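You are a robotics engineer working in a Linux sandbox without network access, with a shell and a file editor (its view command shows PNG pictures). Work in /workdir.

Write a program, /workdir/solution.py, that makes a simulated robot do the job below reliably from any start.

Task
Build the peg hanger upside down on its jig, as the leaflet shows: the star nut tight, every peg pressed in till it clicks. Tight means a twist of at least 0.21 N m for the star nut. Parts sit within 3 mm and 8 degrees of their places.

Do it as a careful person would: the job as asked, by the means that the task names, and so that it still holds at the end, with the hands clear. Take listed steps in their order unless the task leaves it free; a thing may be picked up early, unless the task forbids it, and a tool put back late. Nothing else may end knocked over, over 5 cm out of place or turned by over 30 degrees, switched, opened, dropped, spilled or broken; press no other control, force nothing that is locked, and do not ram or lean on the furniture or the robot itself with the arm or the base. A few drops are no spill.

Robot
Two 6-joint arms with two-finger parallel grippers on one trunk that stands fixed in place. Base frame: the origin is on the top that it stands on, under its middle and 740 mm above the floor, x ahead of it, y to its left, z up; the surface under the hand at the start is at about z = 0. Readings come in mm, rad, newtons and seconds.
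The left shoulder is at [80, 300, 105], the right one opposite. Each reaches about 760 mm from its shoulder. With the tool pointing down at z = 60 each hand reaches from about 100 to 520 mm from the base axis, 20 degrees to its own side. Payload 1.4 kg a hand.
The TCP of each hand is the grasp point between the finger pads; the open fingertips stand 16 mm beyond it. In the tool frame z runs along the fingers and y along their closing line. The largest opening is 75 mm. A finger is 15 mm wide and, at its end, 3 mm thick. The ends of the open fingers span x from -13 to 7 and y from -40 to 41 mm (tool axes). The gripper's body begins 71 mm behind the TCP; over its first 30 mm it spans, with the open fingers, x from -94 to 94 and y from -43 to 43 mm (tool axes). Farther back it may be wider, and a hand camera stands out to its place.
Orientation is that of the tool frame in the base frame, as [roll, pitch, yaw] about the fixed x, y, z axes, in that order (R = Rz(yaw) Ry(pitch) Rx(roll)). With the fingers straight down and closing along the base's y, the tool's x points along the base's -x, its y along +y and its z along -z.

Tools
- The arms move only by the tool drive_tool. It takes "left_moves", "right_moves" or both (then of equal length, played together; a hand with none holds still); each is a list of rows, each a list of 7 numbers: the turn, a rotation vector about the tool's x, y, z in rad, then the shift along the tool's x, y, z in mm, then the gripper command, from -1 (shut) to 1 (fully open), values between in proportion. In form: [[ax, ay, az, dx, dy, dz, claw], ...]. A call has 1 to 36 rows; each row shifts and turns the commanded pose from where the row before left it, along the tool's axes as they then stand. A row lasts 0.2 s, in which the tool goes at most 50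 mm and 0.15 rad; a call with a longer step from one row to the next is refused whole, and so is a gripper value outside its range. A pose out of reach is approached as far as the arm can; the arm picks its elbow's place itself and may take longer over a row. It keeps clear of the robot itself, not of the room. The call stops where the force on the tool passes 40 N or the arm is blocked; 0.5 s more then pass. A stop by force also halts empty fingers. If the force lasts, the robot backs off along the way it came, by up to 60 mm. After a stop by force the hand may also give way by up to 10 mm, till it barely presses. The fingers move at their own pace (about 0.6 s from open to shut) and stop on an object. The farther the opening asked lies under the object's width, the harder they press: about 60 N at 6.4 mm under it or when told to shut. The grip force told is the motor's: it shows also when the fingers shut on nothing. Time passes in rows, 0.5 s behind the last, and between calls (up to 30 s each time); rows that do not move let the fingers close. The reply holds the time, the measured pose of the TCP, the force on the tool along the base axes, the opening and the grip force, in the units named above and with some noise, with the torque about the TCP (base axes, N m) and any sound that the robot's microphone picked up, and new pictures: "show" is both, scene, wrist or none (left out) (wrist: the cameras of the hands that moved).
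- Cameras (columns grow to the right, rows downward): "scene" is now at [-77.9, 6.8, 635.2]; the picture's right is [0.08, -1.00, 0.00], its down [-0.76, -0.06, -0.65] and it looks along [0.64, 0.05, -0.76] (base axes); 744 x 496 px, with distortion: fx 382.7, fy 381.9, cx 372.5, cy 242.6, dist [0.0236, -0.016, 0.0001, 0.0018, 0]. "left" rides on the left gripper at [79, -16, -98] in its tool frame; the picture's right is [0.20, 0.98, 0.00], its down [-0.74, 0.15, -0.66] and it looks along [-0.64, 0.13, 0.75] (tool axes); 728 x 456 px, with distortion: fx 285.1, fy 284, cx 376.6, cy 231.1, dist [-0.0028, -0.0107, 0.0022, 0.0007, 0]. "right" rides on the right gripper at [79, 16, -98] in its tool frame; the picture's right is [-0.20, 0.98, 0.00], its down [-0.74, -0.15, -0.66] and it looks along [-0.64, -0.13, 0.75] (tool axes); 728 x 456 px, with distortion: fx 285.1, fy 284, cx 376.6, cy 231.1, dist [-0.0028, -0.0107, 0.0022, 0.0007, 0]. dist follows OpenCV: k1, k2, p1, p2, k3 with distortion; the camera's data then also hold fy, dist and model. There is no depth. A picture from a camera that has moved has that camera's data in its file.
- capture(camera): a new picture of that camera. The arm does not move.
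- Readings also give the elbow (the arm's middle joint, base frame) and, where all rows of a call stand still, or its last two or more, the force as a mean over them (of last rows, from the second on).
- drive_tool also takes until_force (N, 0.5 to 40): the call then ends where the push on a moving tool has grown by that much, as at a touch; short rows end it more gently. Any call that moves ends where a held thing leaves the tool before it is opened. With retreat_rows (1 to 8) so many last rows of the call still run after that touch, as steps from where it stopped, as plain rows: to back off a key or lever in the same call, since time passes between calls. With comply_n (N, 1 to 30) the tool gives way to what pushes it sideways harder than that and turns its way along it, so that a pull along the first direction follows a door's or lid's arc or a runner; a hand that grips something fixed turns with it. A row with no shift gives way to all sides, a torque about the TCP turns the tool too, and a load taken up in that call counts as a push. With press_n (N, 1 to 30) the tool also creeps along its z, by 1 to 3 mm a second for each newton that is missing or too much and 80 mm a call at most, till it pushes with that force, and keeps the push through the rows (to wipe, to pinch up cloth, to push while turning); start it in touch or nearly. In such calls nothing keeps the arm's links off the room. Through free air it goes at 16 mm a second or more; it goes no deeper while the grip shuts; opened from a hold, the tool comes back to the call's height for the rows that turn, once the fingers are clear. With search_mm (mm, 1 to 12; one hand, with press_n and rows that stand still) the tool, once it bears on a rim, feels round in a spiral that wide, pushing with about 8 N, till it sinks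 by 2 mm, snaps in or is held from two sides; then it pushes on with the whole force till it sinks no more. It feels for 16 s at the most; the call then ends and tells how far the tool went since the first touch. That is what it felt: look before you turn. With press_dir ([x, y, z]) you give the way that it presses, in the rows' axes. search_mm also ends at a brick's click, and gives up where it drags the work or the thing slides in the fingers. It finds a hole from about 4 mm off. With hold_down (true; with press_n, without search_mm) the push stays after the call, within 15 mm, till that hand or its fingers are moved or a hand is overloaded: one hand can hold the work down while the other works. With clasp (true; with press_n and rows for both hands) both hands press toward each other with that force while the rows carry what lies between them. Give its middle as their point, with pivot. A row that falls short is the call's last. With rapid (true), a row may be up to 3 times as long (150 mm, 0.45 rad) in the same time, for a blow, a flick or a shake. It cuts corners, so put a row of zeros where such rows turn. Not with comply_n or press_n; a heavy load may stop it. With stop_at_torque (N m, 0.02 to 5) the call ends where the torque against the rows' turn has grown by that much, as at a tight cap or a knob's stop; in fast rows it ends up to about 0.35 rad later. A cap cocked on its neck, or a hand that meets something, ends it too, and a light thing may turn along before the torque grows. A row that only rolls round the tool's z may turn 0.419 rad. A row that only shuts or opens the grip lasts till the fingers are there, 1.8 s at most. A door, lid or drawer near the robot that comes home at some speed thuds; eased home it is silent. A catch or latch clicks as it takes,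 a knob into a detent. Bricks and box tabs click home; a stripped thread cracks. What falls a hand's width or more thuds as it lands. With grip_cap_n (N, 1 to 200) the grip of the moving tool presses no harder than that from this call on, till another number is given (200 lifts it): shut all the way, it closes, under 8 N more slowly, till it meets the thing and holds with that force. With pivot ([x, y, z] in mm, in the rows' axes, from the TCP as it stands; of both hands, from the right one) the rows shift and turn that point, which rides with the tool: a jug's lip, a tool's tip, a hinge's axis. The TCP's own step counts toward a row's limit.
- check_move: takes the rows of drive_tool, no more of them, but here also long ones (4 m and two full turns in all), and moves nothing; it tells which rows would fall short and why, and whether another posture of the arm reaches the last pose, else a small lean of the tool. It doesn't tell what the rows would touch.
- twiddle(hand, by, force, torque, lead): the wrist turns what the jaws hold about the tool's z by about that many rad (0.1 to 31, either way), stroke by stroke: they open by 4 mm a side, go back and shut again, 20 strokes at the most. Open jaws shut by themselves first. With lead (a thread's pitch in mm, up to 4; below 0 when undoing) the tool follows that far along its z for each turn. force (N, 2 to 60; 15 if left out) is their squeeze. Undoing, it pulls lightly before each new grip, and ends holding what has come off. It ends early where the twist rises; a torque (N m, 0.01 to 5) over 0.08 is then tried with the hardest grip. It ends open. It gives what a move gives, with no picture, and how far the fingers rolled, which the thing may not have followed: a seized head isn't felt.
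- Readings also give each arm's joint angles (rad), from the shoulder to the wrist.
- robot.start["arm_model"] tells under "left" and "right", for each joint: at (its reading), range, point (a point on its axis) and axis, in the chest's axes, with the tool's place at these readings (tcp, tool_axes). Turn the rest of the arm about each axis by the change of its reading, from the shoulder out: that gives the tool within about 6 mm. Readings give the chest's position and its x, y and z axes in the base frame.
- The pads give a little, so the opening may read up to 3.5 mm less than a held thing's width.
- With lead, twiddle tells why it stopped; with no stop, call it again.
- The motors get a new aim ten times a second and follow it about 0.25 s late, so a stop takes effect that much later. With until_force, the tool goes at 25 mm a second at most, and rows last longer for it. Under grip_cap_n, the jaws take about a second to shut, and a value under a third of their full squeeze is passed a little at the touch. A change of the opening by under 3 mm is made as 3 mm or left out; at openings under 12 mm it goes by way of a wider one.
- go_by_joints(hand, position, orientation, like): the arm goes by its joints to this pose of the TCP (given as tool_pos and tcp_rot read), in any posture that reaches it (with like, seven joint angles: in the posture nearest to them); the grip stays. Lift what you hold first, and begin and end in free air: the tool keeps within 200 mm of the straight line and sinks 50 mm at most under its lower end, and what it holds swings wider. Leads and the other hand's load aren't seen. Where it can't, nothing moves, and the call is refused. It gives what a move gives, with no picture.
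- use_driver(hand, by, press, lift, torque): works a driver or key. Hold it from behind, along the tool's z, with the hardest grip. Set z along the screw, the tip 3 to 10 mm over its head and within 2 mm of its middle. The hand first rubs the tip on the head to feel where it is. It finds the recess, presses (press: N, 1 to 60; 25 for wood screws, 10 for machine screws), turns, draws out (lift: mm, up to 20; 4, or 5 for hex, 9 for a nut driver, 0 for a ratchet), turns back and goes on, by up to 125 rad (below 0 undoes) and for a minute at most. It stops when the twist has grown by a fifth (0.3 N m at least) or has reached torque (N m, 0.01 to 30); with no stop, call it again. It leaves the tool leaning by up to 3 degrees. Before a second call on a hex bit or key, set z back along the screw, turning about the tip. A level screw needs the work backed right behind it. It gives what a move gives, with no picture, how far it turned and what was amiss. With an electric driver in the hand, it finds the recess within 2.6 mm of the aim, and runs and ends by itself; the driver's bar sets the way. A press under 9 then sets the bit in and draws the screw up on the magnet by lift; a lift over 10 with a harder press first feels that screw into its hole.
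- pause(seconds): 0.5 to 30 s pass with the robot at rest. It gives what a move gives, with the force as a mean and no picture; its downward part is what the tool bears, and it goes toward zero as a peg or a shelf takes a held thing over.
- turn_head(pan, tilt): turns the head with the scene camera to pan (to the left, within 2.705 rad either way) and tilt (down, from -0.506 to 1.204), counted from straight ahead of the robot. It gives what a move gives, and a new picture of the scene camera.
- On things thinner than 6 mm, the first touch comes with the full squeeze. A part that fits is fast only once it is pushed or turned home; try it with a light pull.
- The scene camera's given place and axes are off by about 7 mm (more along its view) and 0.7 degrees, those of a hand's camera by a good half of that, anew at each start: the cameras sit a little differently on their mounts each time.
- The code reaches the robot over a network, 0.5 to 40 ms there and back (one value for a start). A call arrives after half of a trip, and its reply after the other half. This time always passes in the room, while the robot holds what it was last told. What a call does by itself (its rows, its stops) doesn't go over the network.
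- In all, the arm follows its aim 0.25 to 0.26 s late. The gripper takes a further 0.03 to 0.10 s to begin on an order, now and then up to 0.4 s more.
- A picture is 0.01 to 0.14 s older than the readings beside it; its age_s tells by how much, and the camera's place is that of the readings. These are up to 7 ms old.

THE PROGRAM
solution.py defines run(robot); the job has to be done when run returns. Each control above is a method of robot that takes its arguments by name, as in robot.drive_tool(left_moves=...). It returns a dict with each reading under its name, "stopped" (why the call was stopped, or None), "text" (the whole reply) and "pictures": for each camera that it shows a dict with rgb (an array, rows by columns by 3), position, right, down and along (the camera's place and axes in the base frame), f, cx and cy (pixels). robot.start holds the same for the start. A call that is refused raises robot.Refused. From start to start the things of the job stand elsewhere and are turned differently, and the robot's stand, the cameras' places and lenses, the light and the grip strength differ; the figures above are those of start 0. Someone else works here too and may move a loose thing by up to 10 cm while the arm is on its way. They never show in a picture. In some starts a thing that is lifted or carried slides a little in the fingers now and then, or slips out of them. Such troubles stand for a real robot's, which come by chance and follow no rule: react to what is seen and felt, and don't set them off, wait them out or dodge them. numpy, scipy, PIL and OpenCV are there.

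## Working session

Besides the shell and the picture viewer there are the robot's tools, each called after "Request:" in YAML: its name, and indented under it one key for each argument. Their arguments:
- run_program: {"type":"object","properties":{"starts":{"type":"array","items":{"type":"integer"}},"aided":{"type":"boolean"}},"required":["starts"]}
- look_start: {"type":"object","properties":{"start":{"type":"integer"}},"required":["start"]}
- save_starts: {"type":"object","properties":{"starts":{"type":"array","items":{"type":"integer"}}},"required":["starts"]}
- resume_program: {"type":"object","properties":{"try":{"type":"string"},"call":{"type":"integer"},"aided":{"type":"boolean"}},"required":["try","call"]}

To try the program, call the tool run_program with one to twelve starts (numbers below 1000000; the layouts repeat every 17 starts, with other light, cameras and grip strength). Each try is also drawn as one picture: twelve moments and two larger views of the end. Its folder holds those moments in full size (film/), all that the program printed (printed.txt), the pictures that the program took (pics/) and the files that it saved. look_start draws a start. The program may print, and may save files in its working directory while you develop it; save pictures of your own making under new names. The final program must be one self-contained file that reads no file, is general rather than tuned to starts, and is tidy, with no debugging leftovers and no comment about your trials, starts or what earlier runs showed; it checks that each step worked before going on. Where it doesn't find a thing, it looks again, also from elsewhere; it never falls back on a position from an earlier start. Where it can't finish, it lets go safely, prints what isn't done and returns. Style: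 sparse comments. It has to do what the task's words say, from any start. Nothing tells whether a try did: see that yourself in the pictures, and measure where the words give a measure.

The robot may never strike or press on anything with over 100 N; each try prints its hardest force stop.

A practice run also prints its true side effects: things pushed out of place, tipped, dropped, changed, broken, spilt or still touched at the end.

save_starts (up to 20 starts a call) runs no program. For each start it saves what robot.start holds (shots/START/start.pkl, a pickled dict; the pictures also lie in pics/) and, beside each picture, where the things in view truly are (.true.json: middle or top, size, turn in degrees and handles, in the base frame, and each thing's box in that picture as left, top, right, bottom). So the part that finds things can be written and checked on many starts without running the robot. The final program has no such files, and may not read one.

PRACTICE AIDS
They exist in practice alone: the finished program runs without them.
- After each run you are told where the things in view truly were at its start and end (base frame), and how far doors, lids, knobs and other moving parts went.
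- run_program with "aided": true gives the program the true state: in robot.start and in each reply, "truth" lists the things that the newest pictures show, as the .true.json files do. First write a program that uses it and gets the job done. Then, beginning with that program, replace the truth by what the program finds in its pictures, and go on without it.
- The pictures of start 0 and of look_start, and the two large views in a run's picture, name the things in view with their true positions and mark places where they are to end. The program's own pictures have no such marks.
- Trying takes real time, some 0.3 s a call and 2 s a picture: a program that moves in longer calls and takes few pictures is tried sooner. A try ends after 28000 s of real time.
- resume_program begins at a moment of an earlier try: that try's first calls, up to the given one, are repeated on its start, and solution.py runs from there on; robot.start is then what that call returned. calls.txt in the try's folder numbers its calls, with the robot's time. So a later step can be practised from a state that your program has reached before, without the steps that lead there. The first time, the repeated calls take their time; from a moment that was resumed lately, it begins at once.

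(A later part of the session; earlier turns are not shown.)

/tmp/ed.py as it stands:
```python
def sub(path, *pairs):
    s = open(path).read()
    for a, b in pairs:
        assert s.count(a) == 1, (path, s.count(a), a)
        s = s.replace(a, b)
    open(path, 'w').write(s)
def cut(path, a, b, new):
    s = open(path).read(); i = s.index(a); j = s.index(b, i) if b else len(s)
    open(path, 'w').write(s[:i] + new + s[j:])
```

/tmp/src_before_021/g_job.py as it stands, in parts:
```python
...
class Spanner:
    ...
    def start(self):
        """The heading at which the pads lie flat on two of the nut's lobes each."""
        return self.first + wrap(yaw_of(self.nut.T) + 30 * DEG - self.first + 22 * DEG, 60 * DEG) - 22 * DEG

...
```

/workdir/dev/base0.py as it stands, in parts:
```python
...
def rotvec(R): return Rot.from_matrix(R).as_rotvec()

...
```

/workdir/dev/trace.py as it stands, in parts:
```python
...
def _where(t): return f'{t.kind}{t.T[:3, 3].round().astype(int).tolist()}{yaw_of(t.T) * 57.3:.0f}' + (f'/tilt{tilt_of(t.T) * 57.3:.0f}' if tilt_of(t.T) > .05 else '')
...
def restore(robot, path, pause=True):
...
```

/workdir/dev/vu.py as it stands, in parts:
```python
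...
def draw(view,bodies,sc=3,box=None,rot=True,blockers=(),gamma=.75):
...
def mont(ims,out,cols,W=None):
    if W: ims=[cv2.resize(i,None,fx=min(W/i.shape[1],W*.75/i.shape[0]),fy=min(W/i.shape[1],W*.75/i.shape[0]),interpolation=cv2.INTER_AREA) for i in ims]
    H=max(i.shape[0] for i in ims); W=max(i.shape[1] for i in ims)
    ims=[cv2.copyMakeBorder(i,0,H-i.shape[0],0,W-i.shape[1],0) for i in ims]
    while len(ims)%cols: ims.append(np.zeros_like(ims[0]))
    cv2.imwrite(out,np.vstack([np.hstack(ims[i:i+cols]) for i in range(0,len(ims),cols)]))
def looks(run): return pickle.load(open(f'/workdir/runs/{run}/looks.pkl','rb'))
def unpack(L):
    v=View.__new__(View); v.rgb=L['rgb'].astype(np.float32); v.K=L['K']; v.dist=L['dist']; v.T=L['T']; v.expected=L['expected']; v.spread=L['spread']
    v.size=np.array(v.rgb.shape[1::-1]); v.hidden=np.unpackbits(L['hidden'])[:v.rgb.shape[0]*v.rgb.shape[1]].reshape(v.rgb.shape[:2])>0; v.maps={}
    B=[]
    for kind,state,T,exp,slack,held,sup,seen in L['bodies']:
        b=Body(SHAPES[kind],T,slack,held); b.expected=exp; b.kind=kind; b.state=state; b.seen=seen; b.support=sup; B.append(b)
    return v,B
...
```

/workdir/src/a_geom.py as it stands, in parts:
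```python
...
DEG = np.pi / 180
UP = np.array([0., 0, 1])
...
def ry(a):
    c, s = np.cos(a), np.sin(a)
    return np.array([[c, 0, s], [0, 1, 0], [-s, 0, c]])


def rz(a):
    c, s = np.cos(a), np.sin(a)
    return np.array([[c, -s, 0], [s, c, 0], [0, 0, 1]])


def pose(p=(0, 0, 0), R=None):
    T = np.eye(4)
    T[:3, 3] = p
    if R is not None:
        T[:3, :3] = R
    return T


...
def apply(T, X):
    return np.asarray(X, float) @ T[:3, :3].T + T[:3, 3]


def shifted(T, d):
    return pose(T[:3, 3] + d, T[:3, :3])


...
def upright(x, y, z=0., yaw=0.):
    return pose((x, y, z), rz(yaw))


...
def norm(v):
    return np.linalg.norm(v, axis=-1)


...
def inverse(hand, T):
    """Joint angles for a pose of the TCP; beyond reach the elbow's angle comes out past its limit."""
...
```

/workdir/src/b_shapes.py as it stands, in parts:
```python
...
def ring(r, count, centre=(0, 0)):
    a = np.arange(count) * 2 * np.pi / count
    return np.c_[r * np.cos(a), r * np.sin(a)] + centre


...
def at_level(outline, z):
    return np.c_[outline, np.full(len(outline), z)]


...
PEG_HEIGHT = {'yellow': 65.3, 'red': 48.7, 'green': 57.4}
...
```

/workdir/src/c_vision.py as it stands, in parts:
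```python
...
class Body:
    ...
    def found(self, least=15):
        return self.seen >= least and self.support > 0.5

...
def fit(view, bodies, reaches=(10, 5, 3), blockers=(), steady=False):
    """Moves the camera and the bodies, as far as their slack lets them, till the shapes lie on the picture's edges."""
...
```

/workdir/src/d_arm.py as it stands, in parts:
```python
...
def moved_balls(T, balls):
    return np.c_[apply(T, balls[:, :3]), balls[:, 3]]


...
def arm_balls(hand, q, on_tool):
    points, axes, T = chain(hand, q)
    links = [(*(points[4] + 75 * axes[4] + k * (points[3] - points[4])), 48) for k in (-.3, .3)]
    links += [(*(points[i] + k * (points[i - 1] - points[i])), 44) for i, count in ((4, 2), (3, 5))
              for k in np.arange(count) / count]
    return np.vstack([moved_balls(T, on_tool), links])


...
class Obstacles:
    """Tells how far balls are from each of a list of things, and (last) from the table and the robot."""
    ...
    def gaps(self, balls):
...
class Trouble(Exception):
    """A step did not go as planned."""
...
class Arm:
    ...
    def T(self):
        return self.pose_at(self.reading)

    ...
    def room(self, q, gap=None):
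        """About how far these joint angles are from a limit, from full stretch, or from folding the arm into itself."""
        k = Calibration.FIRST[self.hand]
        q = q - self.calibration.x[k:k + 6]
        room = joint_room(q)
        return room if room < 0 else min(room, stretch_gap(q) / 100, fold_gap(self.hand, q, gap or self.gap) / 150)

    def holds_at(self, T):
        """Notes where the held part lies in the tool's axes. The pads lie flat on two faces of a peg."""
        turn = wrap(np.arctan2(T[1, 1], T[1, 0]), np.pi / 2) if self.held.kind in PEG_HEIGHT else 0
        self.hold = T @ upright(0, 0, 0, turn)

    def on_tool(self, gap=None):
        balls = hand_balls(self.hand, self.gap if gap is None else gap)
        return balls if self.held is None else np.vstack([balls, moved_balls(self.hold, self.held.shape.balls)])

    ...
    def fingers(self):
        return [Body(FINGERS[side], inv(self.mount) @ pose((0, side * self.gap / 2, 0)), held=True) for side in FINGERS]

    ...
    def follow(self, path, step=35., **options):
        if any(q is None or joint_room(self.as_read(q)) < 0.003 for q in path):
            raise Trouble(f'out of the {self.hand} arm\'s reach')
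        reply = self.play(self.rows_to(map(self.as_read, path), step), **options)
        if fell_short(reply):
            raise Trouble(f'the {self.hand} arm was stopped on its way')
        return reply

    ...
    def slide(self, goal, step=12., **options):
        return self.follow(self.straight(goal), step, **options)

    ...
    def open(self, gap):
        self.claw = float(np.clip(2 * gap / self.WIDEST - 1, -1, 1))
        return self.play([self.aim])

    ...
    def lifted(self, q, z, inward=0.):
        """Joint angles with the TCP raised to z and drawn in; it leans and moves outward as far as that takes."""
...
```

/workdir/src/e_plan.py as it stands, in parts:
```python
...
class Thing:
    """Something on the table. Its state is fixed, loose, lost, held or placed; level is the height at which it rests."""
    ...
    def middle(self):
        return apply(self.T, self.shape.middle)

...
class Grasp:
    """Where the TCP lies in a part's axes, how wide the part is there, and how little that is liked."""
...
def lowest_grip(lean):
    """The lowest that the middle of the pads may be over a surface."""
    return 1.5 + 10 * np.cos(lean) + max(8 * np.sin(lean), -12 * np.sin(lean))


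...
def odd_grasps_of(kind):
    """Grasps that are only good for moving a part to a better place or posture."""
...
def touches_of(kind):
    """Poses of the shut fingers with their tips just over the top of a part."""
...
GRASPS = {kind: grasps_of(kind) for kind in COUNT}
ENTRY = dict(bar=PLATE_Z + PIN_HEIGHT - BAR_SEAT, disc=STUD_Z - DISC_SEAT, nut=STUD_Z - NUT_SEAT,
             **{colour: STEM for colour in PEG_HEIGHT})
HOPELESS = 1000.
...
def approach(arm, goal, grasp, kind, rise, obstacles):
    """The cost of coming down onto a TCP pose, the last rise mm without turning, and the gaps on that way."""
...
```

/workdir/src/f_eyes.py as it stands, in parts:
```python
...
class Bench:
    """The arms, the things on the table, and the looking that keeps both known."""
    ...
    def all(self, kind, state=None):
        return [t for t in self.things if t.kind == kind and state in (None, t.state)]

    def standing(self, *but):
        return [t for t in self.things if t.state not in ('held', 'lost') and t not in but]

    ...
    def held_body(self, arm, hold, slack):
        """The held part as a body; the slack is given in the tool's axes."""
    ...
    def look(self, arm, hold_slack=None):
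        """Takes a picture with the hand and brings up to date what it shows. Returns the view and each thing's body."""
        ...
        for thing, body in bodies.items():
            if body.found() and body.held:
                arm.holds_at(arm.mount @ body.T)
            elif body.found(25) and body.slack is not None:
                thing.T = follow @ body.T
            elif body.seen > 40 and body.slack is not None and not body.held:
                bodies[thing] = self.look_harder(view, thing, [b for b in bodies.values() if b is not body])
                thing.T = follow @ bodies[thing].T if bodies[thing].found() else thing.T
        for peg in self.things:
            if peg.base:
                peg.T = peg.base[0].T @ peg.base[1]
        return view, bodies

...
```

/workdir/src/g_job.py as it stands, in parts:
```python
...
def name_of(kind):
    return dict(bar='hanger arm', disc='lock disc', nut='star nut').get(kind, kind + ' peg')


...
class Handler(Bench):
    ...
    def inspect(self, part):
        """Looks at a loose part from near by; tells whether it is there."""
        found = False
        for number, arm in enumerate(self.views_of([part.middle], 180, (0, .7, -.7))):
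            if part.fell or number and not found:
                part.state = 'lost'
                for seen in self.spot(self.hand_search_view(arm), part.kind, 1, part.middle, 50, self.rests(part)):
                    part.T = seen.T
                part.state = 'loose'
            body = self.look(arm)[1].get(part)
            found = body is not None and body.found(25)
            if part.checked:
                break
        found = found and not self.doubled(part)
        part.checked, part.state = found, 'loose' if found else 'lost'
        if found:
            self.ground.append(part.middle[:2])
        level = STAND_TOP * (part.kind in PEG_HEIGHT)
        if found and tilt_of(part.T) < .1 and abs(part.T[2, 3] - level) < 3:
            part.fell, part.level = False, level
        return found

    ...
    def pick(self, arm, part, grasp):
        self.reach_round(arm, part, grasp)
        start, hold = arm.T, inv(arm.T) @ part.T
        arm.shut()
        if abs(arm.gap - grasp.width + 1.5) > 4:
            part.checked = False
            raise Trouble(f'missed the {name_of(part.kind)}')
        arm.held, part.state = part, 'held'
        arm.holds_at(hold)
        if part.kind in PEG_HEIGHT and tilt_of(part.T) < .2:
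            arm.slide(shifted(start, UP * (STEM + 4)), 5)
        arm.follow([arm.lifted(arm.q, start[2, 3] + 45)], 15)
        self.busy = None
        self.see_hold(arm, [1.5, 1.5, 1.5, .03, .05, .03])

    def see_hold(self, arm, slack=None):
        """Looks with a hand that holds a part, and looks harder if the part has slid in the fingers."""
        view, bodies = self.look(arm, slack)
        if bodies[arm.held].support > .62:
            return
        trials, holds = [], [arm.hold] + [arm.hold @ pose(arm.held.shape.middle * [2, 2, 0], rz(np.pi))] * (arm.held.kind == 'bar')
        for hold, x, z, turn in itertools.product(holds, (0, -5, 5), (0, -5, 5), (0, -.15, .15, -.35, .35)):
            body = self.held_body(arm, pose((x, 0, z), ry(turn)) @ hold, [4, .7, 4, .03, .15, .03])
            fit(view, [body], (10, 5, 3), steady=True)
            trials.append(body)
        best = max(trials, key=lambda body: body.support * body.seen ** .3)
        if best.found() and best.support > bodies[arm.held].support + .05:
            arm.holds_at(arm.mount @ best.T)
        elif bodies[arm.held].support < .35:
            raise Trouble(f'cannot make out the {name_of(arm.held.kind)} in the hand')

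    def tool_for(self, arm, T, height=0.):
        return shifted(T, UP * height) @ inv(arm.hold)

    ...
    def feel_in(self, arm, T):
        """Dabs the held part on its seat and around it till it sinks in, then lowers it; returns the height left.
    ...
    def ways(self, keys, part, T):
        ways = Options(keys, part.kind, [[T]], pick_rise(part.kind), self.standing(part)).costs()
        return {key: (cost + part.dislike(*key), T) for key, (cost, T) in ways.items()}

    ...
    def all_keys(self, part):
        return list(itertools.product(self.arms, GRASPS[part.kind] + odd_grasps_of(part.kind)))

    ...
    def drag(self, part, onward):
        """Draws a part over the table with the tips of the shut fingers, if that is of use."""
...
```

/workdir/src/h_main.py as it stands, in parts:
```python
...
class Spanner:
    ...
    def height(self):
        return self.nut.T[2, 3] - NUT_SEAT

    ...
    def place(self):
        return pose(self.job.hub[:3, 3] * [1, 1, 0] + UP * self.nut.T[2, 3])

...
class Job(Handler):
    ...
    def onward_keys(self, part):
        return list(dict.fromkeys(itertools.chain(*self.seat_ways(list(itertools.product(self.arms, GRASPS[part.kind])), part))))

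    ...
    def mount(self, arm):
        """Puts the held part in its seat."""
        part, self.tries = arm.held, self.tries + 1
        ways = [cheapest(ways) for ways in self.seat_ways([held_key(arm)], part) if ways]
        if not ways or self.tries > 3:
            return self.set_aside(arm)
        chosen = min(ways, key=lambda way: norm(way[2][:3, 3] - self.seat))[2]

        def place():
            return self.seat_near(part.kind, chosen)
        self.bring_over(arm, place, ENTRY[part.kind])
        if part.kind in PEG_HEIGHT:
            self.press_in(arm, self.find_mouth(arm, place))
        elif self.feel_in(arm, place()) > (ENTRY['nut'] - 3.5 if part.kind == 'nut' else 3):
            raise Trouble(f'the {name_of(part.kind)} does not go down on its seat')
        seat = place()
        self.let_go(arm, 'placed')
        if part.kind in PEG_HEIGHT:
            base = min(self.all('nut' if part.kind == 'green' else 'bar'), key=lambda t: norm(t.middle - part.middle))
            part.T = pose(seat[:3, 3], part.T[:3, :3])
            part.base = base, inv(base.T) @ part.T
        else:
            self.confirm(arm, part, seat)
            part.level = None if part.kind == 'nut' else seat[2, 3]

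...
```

```bash
cd /workdir && cat > /tmp/hs.py <<'E'
exec(open('/workdir/dev/vu.py').read())
import types
def hb(kind,mount,hold,slack):
    arm=types.SimpleNamespace(held=Thing(kind,np.eye(4)),mount=mount)
    return Bench.held_body(None,arm,hold,slack)
for run in sys.argv[1:]:
    out=[]
    for i,L in enumerate(looks(run)):
        if not any(b[5] and b[0]=='bar' for b in L['bodies']): continue
        v,B=unpack(L); b=[b for b in B if b.held][0]; M=L['mount']; hold=M@(b.T if b.found() else b.expected)
        tr=[]
        for x,z,turn in itertools.product((0,-5,5),(0,-5,5),(0,-.15,.15,-.35,.35)):
            t=hb('bar',M,pose((x,0,z),ry(turn))@hold,[4,.7,4,.03,.15,.03]); fit(v,[t],(10,5,3),steady=True); tr.append(t)
        best=max(tr,key=lambda t:t.support*t.seen**.3)
        d=(M@best.T-hold)[:3,3]; a=rotvec((M@best.T)[:3,:3]@hold[:3,:3].T)*57.3
        out.append(f'{i}:{b.support:.2f}/{b.seen:.0f}'+(f'>{best.support:.2f}/{best.seen:.0f}({norm(d):.1f},{a[1]:.0f})' if norm(d)>.8 else ''))
    print(run,' '.join(out),flush=True)
E
(python /tmp/hs.py 035_start118 035_start122 035_start123 035_start125 035_start127 031_start0 031_start1 > /tmp/o1 &) ; python /tmp/hs.py 035_start128 035_start87 035_start96 037_start152 032_start118 032_start87 replay > /tmp/o2; sleep 5; cat /tmp/o1 /tmp/o2
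```

```text
035_start118 13:0.87/146 14:0.85/148 15:0.85/145 19:0.40/178>0.73/196(4.1,-0) 20:0.75/198 21:0.73/197 25:0.83/143 26:0.57/153>0.79/192(10.7,-14) 27:0.80/190>0.79/191(0.8,0) 31:0.63/44>0.74/33(1.8,-1) 32:0.65/41>0.81/28(2.8,8) 33:0.71/41>0.77/33(2.4,0) 37:0.85/161 38:0.84/162 39:0.83/162
035_start122 5:0.88/167 6:0.88/167 7:0.88/167 11:0.87/168 12:0.88/170 13:0.87/164 17:0.79/131 18:0.80/131 19:0.77/93 26:0.89/150 27:0.86/130 28:0.84/146
035_start123 4:0.84/152 5:0.85/152 6:0.86/146 10:0.87/197 11:0.88/202 12:0.88/200 19:0.63/113 20:0.69/115 21:0.67/82>0.51/116(10.4,2) 25:0.85/178 26:0.83/178 27:0.83/171
035_start125 11:0.90/159 12:0.90/159 13:0.89/160 17:0.89/161 18:0.89/162 19:0.89/162 23:0.89/174 24:0.87/174 25:0.86/175 29:0.89/158 30:0.88/158 31:0.90/152
035_start127 4:0.88/159 5:0.87/160 6:0.87/160 10:0.85/130 11:0.82/127 12:0.78/103 16:0.88/153 17:0.88/154 18:0.88/155 22:0.88/162 23:0.89/162 24:0.90/162
031_start0 
031_start1 
035_start128 3:0.86/178 4:0.86/178 5:0.88/175 9:0.88/170 10:0.88/179 11:0.87/175 15:0.88/184 16:0.87/186 17:0.88/186 21:0.87/166 22:0.89/145>0.89/166(1.4,1) 23:0.89/166
035_start87 19:0.88/173 20:0.85/184 21:0.84/181 25:0.88/166 26:0.87/183 27:0.87/182 31:0.87/143>0.87/158(1.3,-1) 32:0.88/166 33:0.88/164 37:0.85/184 38:0.85/173>0.86/187(0.8,0) 39:0.85/174
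035_start96 3:0.87/162 4:0.89/161 5:0.87/160 9:0.89/164 10:0.87/161 11:0.87/157 15:0.85/136 16:0.83/135 17:0.83/112 21:0.88/143>0.87/167(1.9,-1) 22:0.88/164 23:0.90/164
037_start152 22:0.88/166 23:0.89/165 24:0.89/164 28:0.34/194>0.77/214(5.0,0) 29:0.74/221 30:0.74/221 34:0.88/130 35:0.79/139>0.83/144(6.2,-5) 36:0.81/141>0.83/144(4.6,-2) 40:0.75/51 41:0.78/51>0.82/57(1.1,-0) 42:0.79/51 46:0.64/174>0.89/173(1.0,-2) 47:0.86/173 48:0.86/168
032_start118 
032_start87 
replay 41:0.87/105 42:0.83/93 43:0.85/106 47:0.38/192>0.44/212(1.4,-1) 48:0.38/196>0.49/213(6.8,1) 49:0.45/200>0.49/212(6.7,1) 50:0.44/194>0.47/213(6.8,0) 51:0.46/202>0.47/215(6.6,0) 55:0.88/126 56:0.74/138>0.82/160(12.7,-10) 57:0.77/139>0.83/157(7.9,-7)
```

```bash
cd /workdir && cat > /tmp/hs2.py <<'E'
exec(open('/tmp/hs.py').read().split('for run in')[0])
ims=[]
for run,i in (('replay',47),('replay',48),('replay',50),('037_start152',28),('035_start118',19)):
    L=looks(run)[i]
    v,B=unpack(L); b=[b for b in B if b.held][0]; M=L['mount']; hold=M@(b.T if b.found() else b.expected)
    for name,reaches,ys,slack in (('a',(10,5,3),(0,),[4,.7,4,.03,.15,.03]),('b',(16,8,4,3),(0,),[4,.7,4,.03,.15,.03]),('c',(24,12,6,3),(0,),[4,.7,4,.03,.15,.03]),('d',(10,5,3),(0,-.03,.03),[4,.7,4,.03,.15,.03])):
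        tr=[]; t0=time.time()
        for x,z,turn,y in itertools.product((0,-5,5),(0,-5,5),(0,-.15,.15,-.35,.35),ys):
            t=hb('bar',M,pose((x,0,z),ry(turn))@hold@upright(0,0,0,y),slack); fit(v,[t],reaches,steady=True); tr.append(t)
        best=max(tr,key=lambda t:t.support*t.seen**.3)
        d=(M@best.T-hold)[:3,3]; a=rotvec((M@best.T)[:3,:3]@hold[:3,:3].T)*57.3
        print(run,i,name,f'{b.support:.2f}/{b.seen:.0f}>{best.support:.2f}/{best.seen:.0f}',d,a,sum(t.support>best.support-.03 for t in tr),round(time.time()-t0,1),'y of ends',apply(M@best.T,[[0,0,0],[120,0,0]])[:,1],apply(hold,[[0,0,0],[120,0,0]])[:,1])
    ims.append(draw(v,[best],1))
mont(ims[:4],'/tmp/s.png',2)
E
python /tmp/hs2.py
```

```text
replay 47 a 0.38/192>0.44/212 [-0.92 -0.    1.05] [ 1.04 -1.26 -1.24] 3 0.4 y of ends [ 0.01 -0.32] [0.02 0.02]
replay 47 b 0.38/192>0.48/203 [ 5.34 -0.51 -3.88] [-0.06  0.59 -0.17] 3 0.5 y of ends [-0.49 -0.83] [0.02 0.02]
replay 47 c 0.38/192>0.77/199 [ 3.36  0.12 -1.72] [-0.1   0.21 -0.44] 2 0.6 y of ends [ 0.14 -0.67] [0.02 0.02]
replay 47 d 0.38/192>0.43/241 [-1.39 -0.01  4.37] [ 4.53 -5.16 -3.18] 7 1.1 y of ends [0.   1.48] [0.02 0.02]
replay 48 a 0.38/196>0.49/213 [ 5.42 -0.61 -4.  ] [ 0.38  0.55 -0.11] 1 0.4 y of ends [-0.6 -0.2] [0.01 0.01]
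replay 48 b 0.38/196>0.55/213 [ 4.02 -0.4  -2.54] [ 0.5   0.29 -0.31] 1 0.5 y of ends [-0.39 -0.12] [0.01 0.01]
replay 48 c 0.38/196>0.75/206 [ 3.29 -0.12 -1.76] [ 0.21  0.16 -0.14] 3 0.6 y of ends [-0.11  0.  ] [0.01 0.01]
replay 48 d 0.38/196>0.49/213 [ 5.42 -0.61 -4.  ] [ 0.38  0.55 -0.11] 1 1.1 y of ends [-0.6 -0.2] [0.01 0.01]
replay 50 a 0.44/194>0.47/213 [ 5.45 -0.63 -4.  ] [ 0.29  0.44 -0.01] 2 0.4 y of ends [-0.61 -0.2 ] [0.02 0.01]
replay 50 b 0.44/194>0.52/220 [ 2.97 -0.08 -1.62] [ 0.98 -0.38 -0.91] 2 0.5 y of ends [-0.06  0.03] [0.02 0.01]
replay 50 c 0.44/194>0.77/205 [ 3.22 -0.04 -1.48] [ 0.21  0.03 -0.2 ] 3 0.5 y of ends [-0.02 -0.  ] [0.02 0.01]
replay 50 d 0.44/194>0.47/213 [ 5.45 -0.63 -4.  ] [ 0.29  0.44 -0.01] 3 1.2 y of ends [-0.61 -0.2 ] [0.02 0.01]
037_start152 28 a 0.34/194>0.77/214 [ 4.52  0.21 -2.03] [ 0.09  0.12 -0.51] 1 0.4 y of ends [ 0.07 -0.7 ] [-0.14 -0.28]
037_start152 28 b 0.34/194>0.76/212 [ 4.53  0.21 -2.07] [ 0.11  0.11 -0.55] 2 0.5 y of ends [ 0.07 -0.72] [-0.14 -0.28]
037_start152 28 c 0.34/194>0.77/214 [ 4.53  0.22 -2.06] [ 0.12  0.12 -0.57] 4 0.6 y of ends [ 0.09 -0.72] [-0.14 -0.28]
037_start152 28 d 0.34/194>0.77/214 [ 4.52  0.21 -2.03] [ 0.09  0.12 -0.51] 1 1.2 y of ends [ 0.07 -0.7 ] [-0.14 -0.28]
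035_start118 19 a 0.40/178>0.73/196 [ 3.57 -0.12 -2.06] [ 0.   -0.01 -0.32] 2 0.4 y of ends [ 0.08 -0.3 ] [0.19 0.29]
035_start118 19 b 0.40/178>0.75/188 [ 3.6  -0.13 -2.06] [ 0.07 -0.   -0.39] 5 0.6 y of ends [ 0.07 -0.32] [0.19 0.29]
035_start118 19 c 0.40/178>0.74/196 [ 3.58 -0.11 -2.06] [ 0.05 -0.01 -0.38] 6 0.6 y of ends [ 0.08 -0.31] [0.19 0.29]
035_start118 19 d 0.40/178>0.73/196 [ 3.57 -0.12 -2.06] [ 0.   -0.01 -0.32] 3 1.2 y of ends [ 0.08 -0.3 ] [0.19 0.29]
```

View /tmp/s.png

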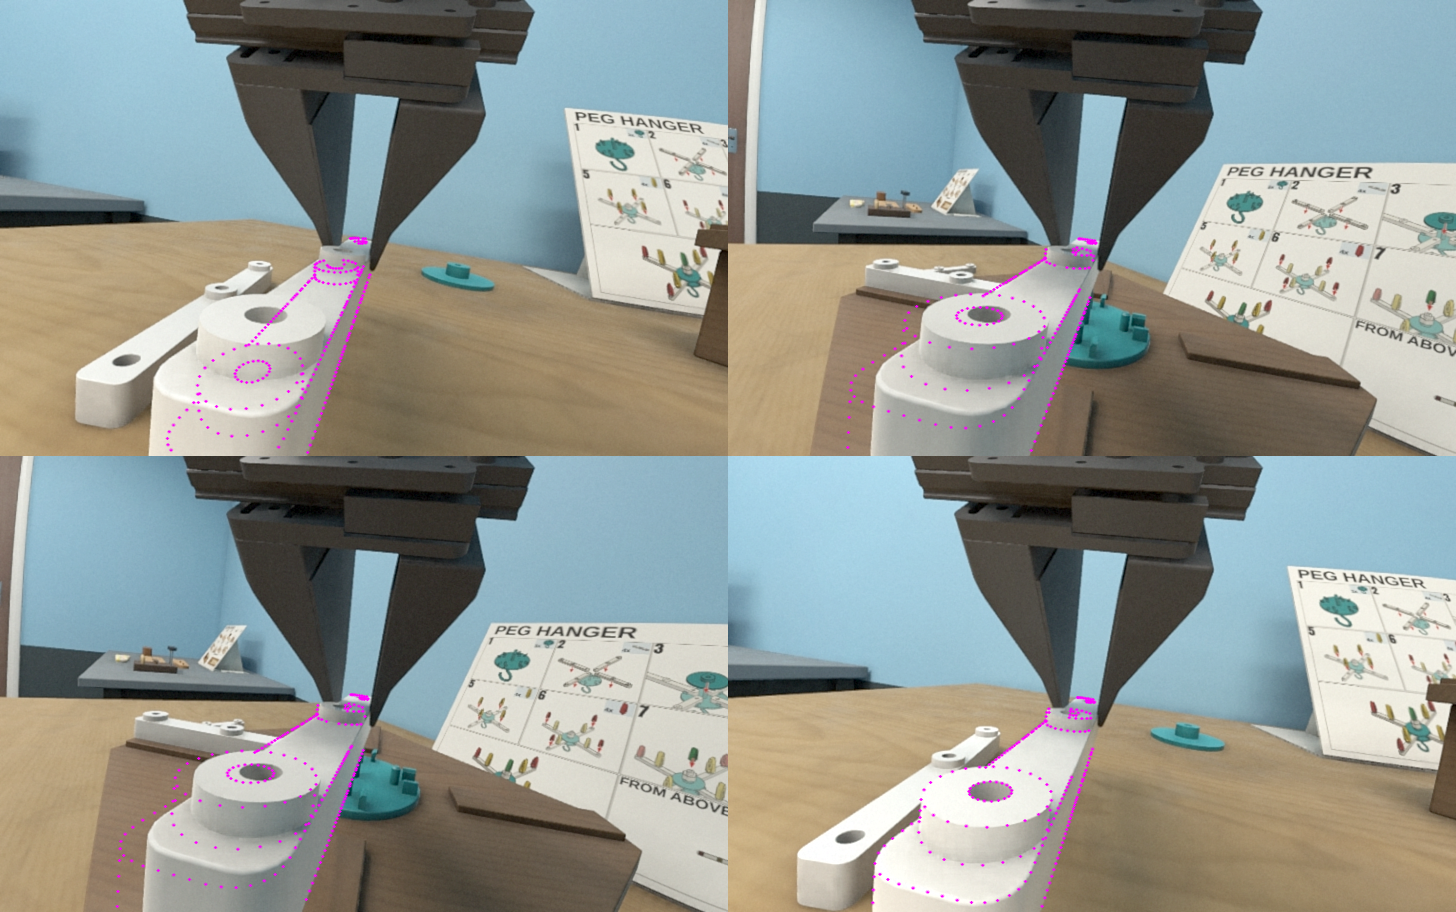

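```bash
cd /workdir && cat > /tmp/e1.py <<'E'
exec(open('/tmp/ed.py').read())
cut('src/g_job.py', "    def see_hold(self", "    def tool_for(self", '''    def draw_clear(self, arm):
        """Draws a part that has just been lifted out from under the jig's rim."""
        def gap(T):
            q = inverse(arm.hand, T)
            return min(obstacles.gaps(arm_balls(arm.hand, q, arm.on_tool())).min(), 12) if arm.room(q) > .04 else -HOPELESS
        obstacles = Obstacles(self.standing())
        if Obstacles(self.all('jig')).gaps(moved_balls(arm.T @ arm.hold, arm.held.shape.balls))[0] < 8:
            shifts = at_level(np.vstack([(0, 0)] + [ring(r, 16) for r in (15, 30, 45, 60)]), 0)
            arm.slide(max([shifted(arm.T, d) for d in shifts], key=gap))

    def see_hold(self, arm, slack=None):
        """Looks with a hand that holds a part, and looks harder if the part has slid in the fingers."""
        view, bodies = self.look(arm, slack)
        support, is_bar = bodies[arm.held].support, arm.held.kind == 'bar'
        if support > (.84 if is_bar else .62):
            return
        trials, holds = [], [arm.hold]
        if is_bar and support < .62:
            holds.append(arm.hold @ pose(arm.held.shape.middle * [2, 2, 0], rz(np.pi)))
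        slips = [pose((x, 0, z), ry(turn)) for x, z, turn in itertools.product((0, -5, 5), (0, -5, 5), (0, -.15, .15, -.35, .35))]
        for hold, slip, reaches in itertools.product(holds, slips, [(10, 5, 3)] + [(24, 12, 6, 3)] * is_bar):
            trials.append(self.held_body(arm, slip @ hold, [4, .7, 4, .03, .15, .03]))
            fit(view, trials[-1:], reaches, steady=True)
        best = max(trials, key=lambda body: body.support * body.seen ** .3)
        if best.found() and best.support > support + (.02 if is_bar else .05):
            arm.holds_at(arm.mount @ best.T)
        elif support < .35:
            raise Trouble(f'cannot make out the {name_of(arm.held.kind)} in the hand')

''')
sub('src/g_job.py', ("""        arm.follow([arm.lifted(arm.q, start[2, 3] + 45)], 15)
        self.busy = None
""", """        arm.follow([arm.lifted(arm.q, start[2, 3] + 45)], 15)
        self.busy = None
        self.draw_clear(arm)
"""))
E
python /tmp/e1.py; grep -n "class Obstacles" -A28 src/*.py; ls runs/replay | tail -20; ls shots | tr '\n' ' '
```

```text
src/d_arm.py:56:class Obstacles:
src/d_arm.py-57-    """Tells how far balls are from each of a list of things, and (last) from the table and the robot."""
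src/d_arm.py-58-
src/d_arm.py-59-    def __init__(self, things, balls=()):
src/d_arm.py-60-        groups = [[(thing.T @ T, size) for T, size in thing.shape.blocks] for thing in things]
src/d_arm.py-61-        groups.append([(pose((0, 0, -500)), (5000, 5000, 500, 0)), (pose((-30, 0, 350)), (70, 70, 350, 70))]
src/d_arm.py-62-                      + [(pose(base + 70 * UP), (58, 58, 70, 58)) for base in BASE.values()]
src/d_arm.py-63-                      + [(pose(ball[:3]), (ball[3],) * 4) for ball in balls])
src/d_arm.py-64-        self.starts = np.cumsum([0] + [len(group) for group in groups[:-1]])
src/d_arm.py-65-        self.frames = np.array([inv(T)[:3] for group in groups for T, _ in group])
src/d_arm.py-66-        self.sizes = np.array([size for group in groups for _, size in group], float)
src/d_arm.py-67-
src/d_arm.py-68-    def gaps(self, balls):
src/d_arm.py-69-        X = np.abs(self.frames[:, :, :3] @ balls[:, :3].T + self.frames[:, :, 3:])
src/d_arm.py-70-        half_x, half_y, half_z, corner = self.sizes.T[:, :, None]
src/d_arm.py-71-        dx, dy, dz = X[:, 0] - half_x + corner, X[:, 1] - half_y + corner, X[:, 2] - half_z
src/d_arm.py-72-        level = np.hypot(np.maximum(dx, 0), np.maximum(dy, 0)) + np.minimum(np.maximum(dx, dy), 0) - corner
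src/d_arm.py-73-        gap = np.hypot(np.maximum(level, 0), np.maximum(dz, 0)) + np.minimum(np.maximum(level, dz), 0)
src/d_arm.py-74-        return np.minimum.reduceat((gap - balls[:, 3]).min(1), self.starts)
src/d_arm.py-75-
src/d_arm.py-76-
src/d_arm.py-77-# ---------------------------------------------------------------- calibration
src/d_arm.py-78-
src/d_arm.py-79-class Calibration:
src/d_arm.py-80-    """A Kalman filter for what lies between readings and truth. For each arm: the joints' offsets, their sag,
src/d_arm.py-81-    their play (which changes as the arm moves) and the camera's seat; and a level shift of all that is on the table."""
src/d_arm.py-82-    PLAY = np.array([2, 2.5, 2.5, 3, 3, 3]) * 1e-3
src/d_arm.py-83-    SPREAD = np.r_[np.array([.8, .9, .9, 3, 2, 2]) * DEG, 0, 1.5e-5, 2e-5, 4e-5, 4e-5, 4e-5, PLAY, 4, 4, 7, [.5 * DEG] * 3]
src/d_arm.py-84-    FIRST = {'left': 0, 'right': 24}
cp_0000_bar.pkl
cp_0065_bar.pkl
cp_0070_bar.pkl
cp_0076_bar.pkl
cp_0088_bar_held.pkl
cp_0099_bar.pkl
cp_0111_bar_held.pkl
cp_0120_bar_held.pkl
cp_0131_bar.pkl
cp_0143_bar_held.pkl
cp_0154_bar.pkl
looks.pkl
trace.txt
0 1 10 11 12 13 14 15 152 16 2 3 4 5 6 7 8 9 
```

```bash
cd /workdir && tail -12 runs/replay/trace.txt | cut -c1-200; cat > /tmp/fb.py <<'E'
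exec(open('/workdir/dev/vu.py').read())
os.makedirs('/tmp/w',exist_ok=True); os.chdir('/tmp/w')
exec(open('/workdir/dev/trace.py').read())
job=restore(None,'replay/cp_0154_bar.pkl')
print([(_where(t),t.state) for t in job.things if t.kind not in PEG_HEIGHT])
print(np.round(np.array(job.ground)[ConvexHull(job.ground).vertices]).tolist())
part=job.all('bar','loose')[0]
L=job.arms[0]
print('grasps',len(job.ways(job.all_keys(part),part,part.T)))
t=job.ways(list(itertools.product(job.arms,touches_of('bar'))),part,part.T); print('touches',len(t))
rooms=[(L.room(inverse('left',part.T@g.T),g.opening),L.room(inverse('left',shifted(part.T@g.T,UP*6)),g.opening),g.T[:3,3],round(g.lean*57.3)) for g in GRASPS['bar']+odd_grasps_of('bar')]
print(sorted(rooms,key=lambda r:-r[0])[:4])
rooms=[(L.room(inverse('left',part.T@g.T),g.opening),g.T[:3,3],round(g.lean*57.3)) for g in touches_of('bar')]
print(sorted(rooms,key=lambda r:-r[0])[:4])
for x in (-4,0,15):
  for lean in (30,45,55,60,65,70,75):
    g=Grasp((x,0,lowest_grip(lean*DEG)),0,lean*DEG,16,2,13); q=inverse('left',part.T@g.T)
    w=approach(L,part.T@g.T,g,'bar',6,Obstacles(job.standing(part)))
    print(x,lean,None if q is None else q.round(2).tolist(),round(L.room(q,29),3),w and (round(w[0],1),w[1].min().round(1)))
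E
python /tmp/fb.py; grep -n "def joint_room" -A12 src/a_geom.py; grep -n "def stretch_gap" -A8 src/*.py
```

```text
[154] MAKE_WAY bar[622, 512, 0]-30 
[154] DRAG bar[622, 512, 0]-30 
[154] drag ends False bar[622, 512, 0]-30
[154] TROUBLE no hand can get at the hanger arm
[154] MAKE_WAY bar[622, 512, 0]-30 
[154] DRAG bar[622, 512, 0]-30 
[154] drag ends False bar[622, 512, 0]-30
[154] TROUBLE no hand can get at the hanger arm
[154] MAKE_WAY bar[622, 512, 0]-30 
[154] DRAG bar[622, 512, 0]-30 
[154] drag ends False bar[622, 512, 0]-30
[154] TROUBLE no hand can get at the hanger arm
[('hub[395, 178, 0]0', 'placed'), ('jig[395, 177, 0]2', 'fixed'), ('leaflet[512, -57, 0]-40', 'fixed'), ('stand[231, 35, 0]67', 'loose'), ('bar[395, 204, 94]93', 'placed'), ('bar[622, 512, 0]-30', 'loose'), ('bar[368, 178, 94]-180', 'placed'), ('disc[729, 229, 0]-8', 'loose'), ('nut[382, -94, 0]51', 'loose'), ('bar[397, 150, 95]-92', 'placed')]
[[60.0, 300.0], [60.0, -300.0], [559.0, -121.0], [746.0, 199.0], [511.0, 364.0]]
grasps 0
touches 25
[(np.float64(0.0328479670194751), np.float64(0.01801828258304782), array([-4.9,  0.0, 17.8]), 45), (np.float64(0.0036907345547488347), np.float64(-0.031366112645153876), array([30.8,  0.0, 17.1]), 50), (np.float64(-0.04787524046587022), np.float64(-0.04787524046587022), array([-2.1,  0.0, 21.9]), -30), (np.float64(-0.07389182779187387), np.float64(-0.07389182779187387), array([12.9,  0.0, 21.9]), -30)]
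[(np.float64(0.8407736639999419), array([ 7.4, -5.5, 25.6]), 55), (np.float64(0.7610926278751745), array([32.4, -5.5, 25.6]), 55), (np.float64(0.6666263968619934), array([34.5, -7.6, 25.6]), 55), (np.float64(0.6460834811462113), array([ 9.5, -7.6, 25.6]), 55)]
-4 30 [0.43, 1.41, -1.57, -0.16, -0.42, -0.89] -0.498 None
-4 45 [0.5, 1.13, -0.95, -0.67, -0.65, -0.86] 0.05 (np.float64(121.0), np.float64(7.0))
-4 55 [0.54, 0.99, -0.59, -1.01, -0.8, -0.8] 0.301 (np.float64(2.8), np.float64(-15.7))
-4 60 [0.55, 0.96, -0.46, -1.18, -0.87, -0.75] 0.426 (np.float64(2.7), np.float64(-28.6))
-4 65 [0.57, 0.93, -0.35, -1.36, -0.94, -0.69] 0.549 (np.float64(2.8), np.float64(-41.4))
-4 70 [0.59, 0.93, -0.26, -1.55, -1.0, -0.61] 0.512 (np.float64(2.8), np.float64(-54.1))
-4 75 [0.6, 0.93, -0.18, -1.77, -1.06, -0.5] 0.455 (np.float64(2.9), np.float64(-66.5))
0 30 [0.43, 1.42, -1.58, -0.16, -0.42, -0.88] -0.515 None
0 45 [0.49, 1.15, -0.98, -0.65, -0.64, -0.85] 0.033 None
0 55 [0.53, 1.0, -0.6, -1.01, -0.79, -0.79] 0.286 (np.float64(2.9), np.float64(-15.7))
0 60 [0.55, 0.96, -0.48, -1.18, -0.86, -0.74] 0.411 (np.float64(2.8), np.float64(-28.6))
0 65 [0.57, 0.94, -0.37, -1.36, -0.93, -0.68] 0.535 (np.float64(2.8), np.float64(-41.4))
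0 70 [0.58, 0.93, -0.27, -1.55, -1.0, -0.6] 0.518 (np.float64(2.8), np.float64(-54.1))
0 75 [0.6, 0.94, -0.19, -1.77, -1.05, -0.49] 0.461 (np.float64(2.9), np.float64(-66.5))
15 30 [0.41, 1.45, -1.65, -0.14, -0.41, -0.86] -0.58 None
15 45 [0.47, 1.26, -1.2, -0.56, -0.63, -0.82] -0.133 None
15 55 [0.51, 1.04, -0.67, -1.0, -0.78, -0.76] 0.226 (np.float64(3.1), np.float64(-15.7))
15 60 [0.52, 1.0, -0.53, -1.18, -0.85, -0.71] 0.354 (np.float64(2.9), np.float64(-28.6))
15 65 [0.54, 0.97, -0.41, -1.36, -0.91, -0.65] 0.479 (np.float64(2.8), np.float64(-41.4))
15 70 [0.56, 0.96, -0.31, -1.56, -0.98, -0.57] 0.538 (np.float64(2.9), np.float64(-54.1))
15 75 [0.57, 0.96, -0.23, -1.78, -1.03, -0.46] 0.483 (np.float64(2.9), np.float64(-66.5))
166:def joint_room(q):
167-    return min(np.min(q - Q_LOW), np.min(Q_HIGH - q))
168-
169-
170-def pointing(heading, lean):
171-    """Tool axes with the fingers leaning from straight down toward the heading, closing level."""
172-    return rz(heading) @ ry(-lean) @ FLIP
src/d_arm.py:51:def stretch_gap(q):
src/d_arm.py-52-    """How much farther the wrist could get from the shoulder."""
src/d_arm.py-53-    return (UPPER + FORE) * (np.cos((Q_LOW[2] + FORE_ANGLE) / 2) - np.cos((q[2] + FORE_ANGLE) / 2))
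src/d_arm.py-54-
src/d_arm.py-55-
src/d_arm.py-56-class Obstacles:
src/d_arm.py-57-    """Tells how far balls are from each of a list of things, and (last) from the table and the robot."""
src/d_arm.py-58-
src/d_arm.py-59-    def __init__(self, things, balls=()):
```

```bash
cd /workdir && cat > /tmp/e2.py <<'E'
exec(open('/tmp/ed.py').read())
sub('src/g_job.py', ("""        if found:
            self.ground.append(part.middle[:2])
""", ""))
sub('src/f_eyes.py', ("""        for peg in self.things:
            if peg.base:
                peg.T = peg.base[0].T @ peg.base[1]
""", """        self.ground += [thing.middle[:2] for thing, body in bodies.items() if thing.checked and body.found(60) and not body.held]
        for peg in self.things:
            if peg.base:
                peg.T = peg.base[0].T @ peg.base[1]
"""))
sub('src/h_main.py', ("""        elif self.feel_in(arm, place()) > (ENTRY['nut'] - 3.5 if part.kind == 'nut' else 3):
            raise Trouble(f'the {name_of(part.kind)} does not go down on its seat')
""", """        else:
            self.feel_in(arm, place())
            if part.kind == 'bar':
                self.see_hold(arm)
            if self.height(arm, place()) > (ENTRY['nut'] - 3.5 if part.kind == 'nut' else 3 + 2 * (part.kind == 'bar')):
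                raise Trouble(f'the {name_of(part.kind)} does not go down on its seat')
"""))
E
python /tmp/e2.py; grep -n "ground" src/*.py dev/*.py | cut -c1-170; cat >> /tmp/fb.py <<'E'
print('-----')
job.ground+=[part.middle[:2]]
class X(Exception): pass
def rr(s,arm,part,touch): 
    import inspect; print('would drag',inspect.currentframe().f_back.f_locals['d'],inspect.currentframe().f_back.f_locals['cost'],touch.T[:3,3],touch.lean*57.3); raise X
Job.reach_round=rr
try: print(job.drag(part,job.onward_keys(part)))
except X: pass
E
python /tmp/fb.py | sed -n '/-----/,$p'; cat dev/mocks.sh; cat dev/mock.py | head -80
```

```text
src/f_eyes.py:55:        self.things, self.holes, self.ground, self.busy = [], [], [], None
src/f_eyes.py:79:        return np.max(ConvexHull(self.ground).equations @ [point[0], point[1], 1]) < margin
src/f_eyes.py:239:        self.ground = [t.middle[:2] for t in self.things if t.kind not in ('bar', 'nut')] + [base[:2] for base in BASE.values()]
src/f_eyes.py:353:        self.ground += [thing.middle[:2] for thing, body in bodies.items() if thing.checked and body.found(60) and not body.held]
src/g_job.py:290:        ground = self.all('stand' if standing else 'jig')[0]
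src/g_job.py:291:        within = inv(ground.resting) @ T
src/g_job.py:294:            return ground.resting @ within
src/h_main.py:353:        if not self.ground:
dev/mock.py:35:        s.ground=[t.middle[:2] for t in s.things]+[b[:2] for b in BASE.values()]
dev/solution_036.py:1329:        self.things, self.holes, self.ground, self.busy = [], [], [], None
dev/solution_036.py:1353:        return np.max(ConvexHull(self.ground).equations @ [point[0], point[1], 1]) < margin
dev/solution_036.py:1513:        self.ground = [t.middle[:2] for t in self.things if t.kind not in ('bar', 'nut')] + [base[:2] for base in BASE.values()]
dev/solution_036.py:1717:            self.ground.append(part.middle[:2])
dev/solution_036.py:1922:        ground = self.all('stand' if standing else 'jig')[0]
dev/solution_036.py:1923:        within = inv(ground.resting) @ T
dev/solution_036.py:1926:            return ground.resting @ within
dev/solution_036.py:2339:        if not self.ground:
-----
would drag [-69.3 -40.0   0.0] 6.831902249036585 [12.0 -5.2 28.5] 45.00331476267378
#!/bin/bash
# mocks.sh out n...
out=$1; shift; export OMP_NUM_THREADS=1 OPENBLAS_NUM_THREADS=1
printf '%s\n' "$@" | xargs -P 2 -n 1 python /workdir/dev/mock.py > $out 2>&1
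exec(open('/workdir/dev/lay.py').read())
import io,contextlib,collections
class Mock:
    class Refused(Exception): pass
    def __init__(s,n):
        s.start=shot(n if n<17 else 0); s.r={k:v for k,v in s.start.items()}; s.T={h:read_pose(s.r,h) for h in HANDS}; s.width=0; s.n=0; s.rows=0; s.looks=0
    def reply(s):
        s.n+=1; s.r=dict(s.r,text='',stopped=None)
        for h in HANDS: s.r[h+'_tool_pos']=s.T[h][:3,3].tolist(); s.r[h+'_tcp_rot']=Rotation.from_matrix(s.T[h][:3,:3]).as_euler('xyz').tolist()
        return s.r
    def drive_tool(s,**k):
        for h in HANDS:
            for row in k.get(h+'_moves',()):
                assert norm(np.array(row[3:6]))<=50 and norm(np.array(row[:3]))<=.15,row
                T=nudged(s.T[h],np.r_[row[3:6],row[:3]]); s.rows+=1; q=inverse(h,T)
                if joint_room(q)<0 or fold_gap(h,q,s.r[h+'_finger_gap'])<3: return dict(s.reply(),text=f'out of reach row {k[h+"_moves"].index(row)}')
                s.T[h]=T
                s.r[h+'_finger_gap']=s.width if row[6]<=-1 and 'grip_cap_n' in k else s.r[h+'_finger_gap'] if row[6]<=-1 else (row[6]+1)/2*75
        return s.reply()
    def pause(s,**k): return s.reply()
    def go_by_joints(s,**k): return s.reply()
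class FB:
    support=1; seen=100
    def found(s,*a): return True
VERB=os.environ.get('V')
class MJ(Job):
    def get_ready(s):
        s.H,s.things=layout(s.s) if s.s<17 else random_layout(s.s); s.calibration.x[[3,27]]=-2.3*DEG
        if s.jit:
            rng=np.random.default_rng(s.jit); M=upright(*rng.normal(0,6,2),0,rng.normal(0,1)*DEG)
            for t in s.things: t.T=M@t.T
            for k in (0,24): s.calibration.x[k:k+6]+=rng.normal(0,1,6)*np.array([.6,.6,.6,1.5,1.5,1.5])*DEG
        s.all('stand')[0].state='loose'; s.holes=[(STEM_RADIUS[t.kind],(inv(s.all('stand')[0].T)@t.T)[:3,3]) for t in s.things if t.kind in PEG_HEIGHT]
        for arm in s.arms: s.park(arm)
        s.ground=[t.middle[:2] for t in s.things]+[b[:2] for b in BASE.values()]
        s.calibrated=list(s.arms); s.all('hub')[0].state='placed'; s.log=[]
    def look(s,arm,hold_slack=None):
        s.link.robot.looks+=1
        for t in s.things:
            if norm((t.T-arm.T)[:2,3])<260: t.checked=True
        return None,{t:FB() for t in s.things}
    def pick(s,arm,part,g):
        s.link.robot.width=g.width-1.5; s.log.append(f'{part.kind[0]}{arm.hand[0].upper()}{g.lean/DEG:.0f}')
        if VERB: print('pick',s.log[-1],part.T[:3,3])
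        super().pick(arm,part,g)
    def drag(s,part,onward):
        a=part.T; r=super().drag(part,onward); s.log.append(f'DRAG{r}{(part.T-a)[:2,3].round()}'); return r
    def put_down(s,arm,T): s.log.append(f'PUT{T[:3,3].round()}t{tilt_of(T)/DEG:.0f}'); super().put_down(arm,T)
    def feel_in(s,arm,T):
        s.hover(arm,T); s.dab(arm,T); arm.track(s.tool_for(arm,T,8.5 if arm.held.kind=='nut' else 0)); return s.height(arm,T)
    def find_mouth(s,arm,place):
        s.hover(arm,shifted(place(),[0,4,0])); s.hover(arm,place()); s.dab(arm,place()); return place()
    def press(s,arm,T,most): arm.track(s.tool_for(arm,T)); return True
    def tighten(s):
        s.link.robot.width=32
        for b in s.all('bar'): b.T=b.T@upright(0,0,0,2*DEG)
        super().tighten()
    def look_over(s):
        s.turn_hanger(2*DEG); s.link.robot.width=10; super().look_over(); s.log.append(f'askew {s.askew()/DEG:.2f}')
_i=Spanner.__init__
def _init(s,job): _i(s,job); job.log.append(f'[{s.arm.hand[0].upper()}{s.lean/DEG:.0f} {(s.first-s.last)/DEG:.0f}]')
Spanner.__init__=_init
Spanner.twist=lambda s,r:1. if s.height<0 else .1
if __name__=='__main__':
  for n in sys.argv[1:]:
    n,jit=map(int,(n+':0').split(':')[:2]); jit=jit or n*(n>16)
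    t0=time.time(); r=Mock(n); job=MJ(r); job.s=n; job.jit=jit
    out=io.StringIO()
    with contextlib.redirect_stdout(out): job.build(); job.finish()
    msgs=collections.Counter(l.replace('Trying again: ','')[:46] for l in out.getvalue().splitlines() if 'built' not in l)
    print(n,jit,'FAIL' if job.left_to_do() else 'ok',job.H[:2,3].round(),dict(msgs) or '',' '.join(job.log),'calls',r.n,'rows',r.rows,'looks',r.looks,'cpu',round(time.time()-t0),flush=True)
```

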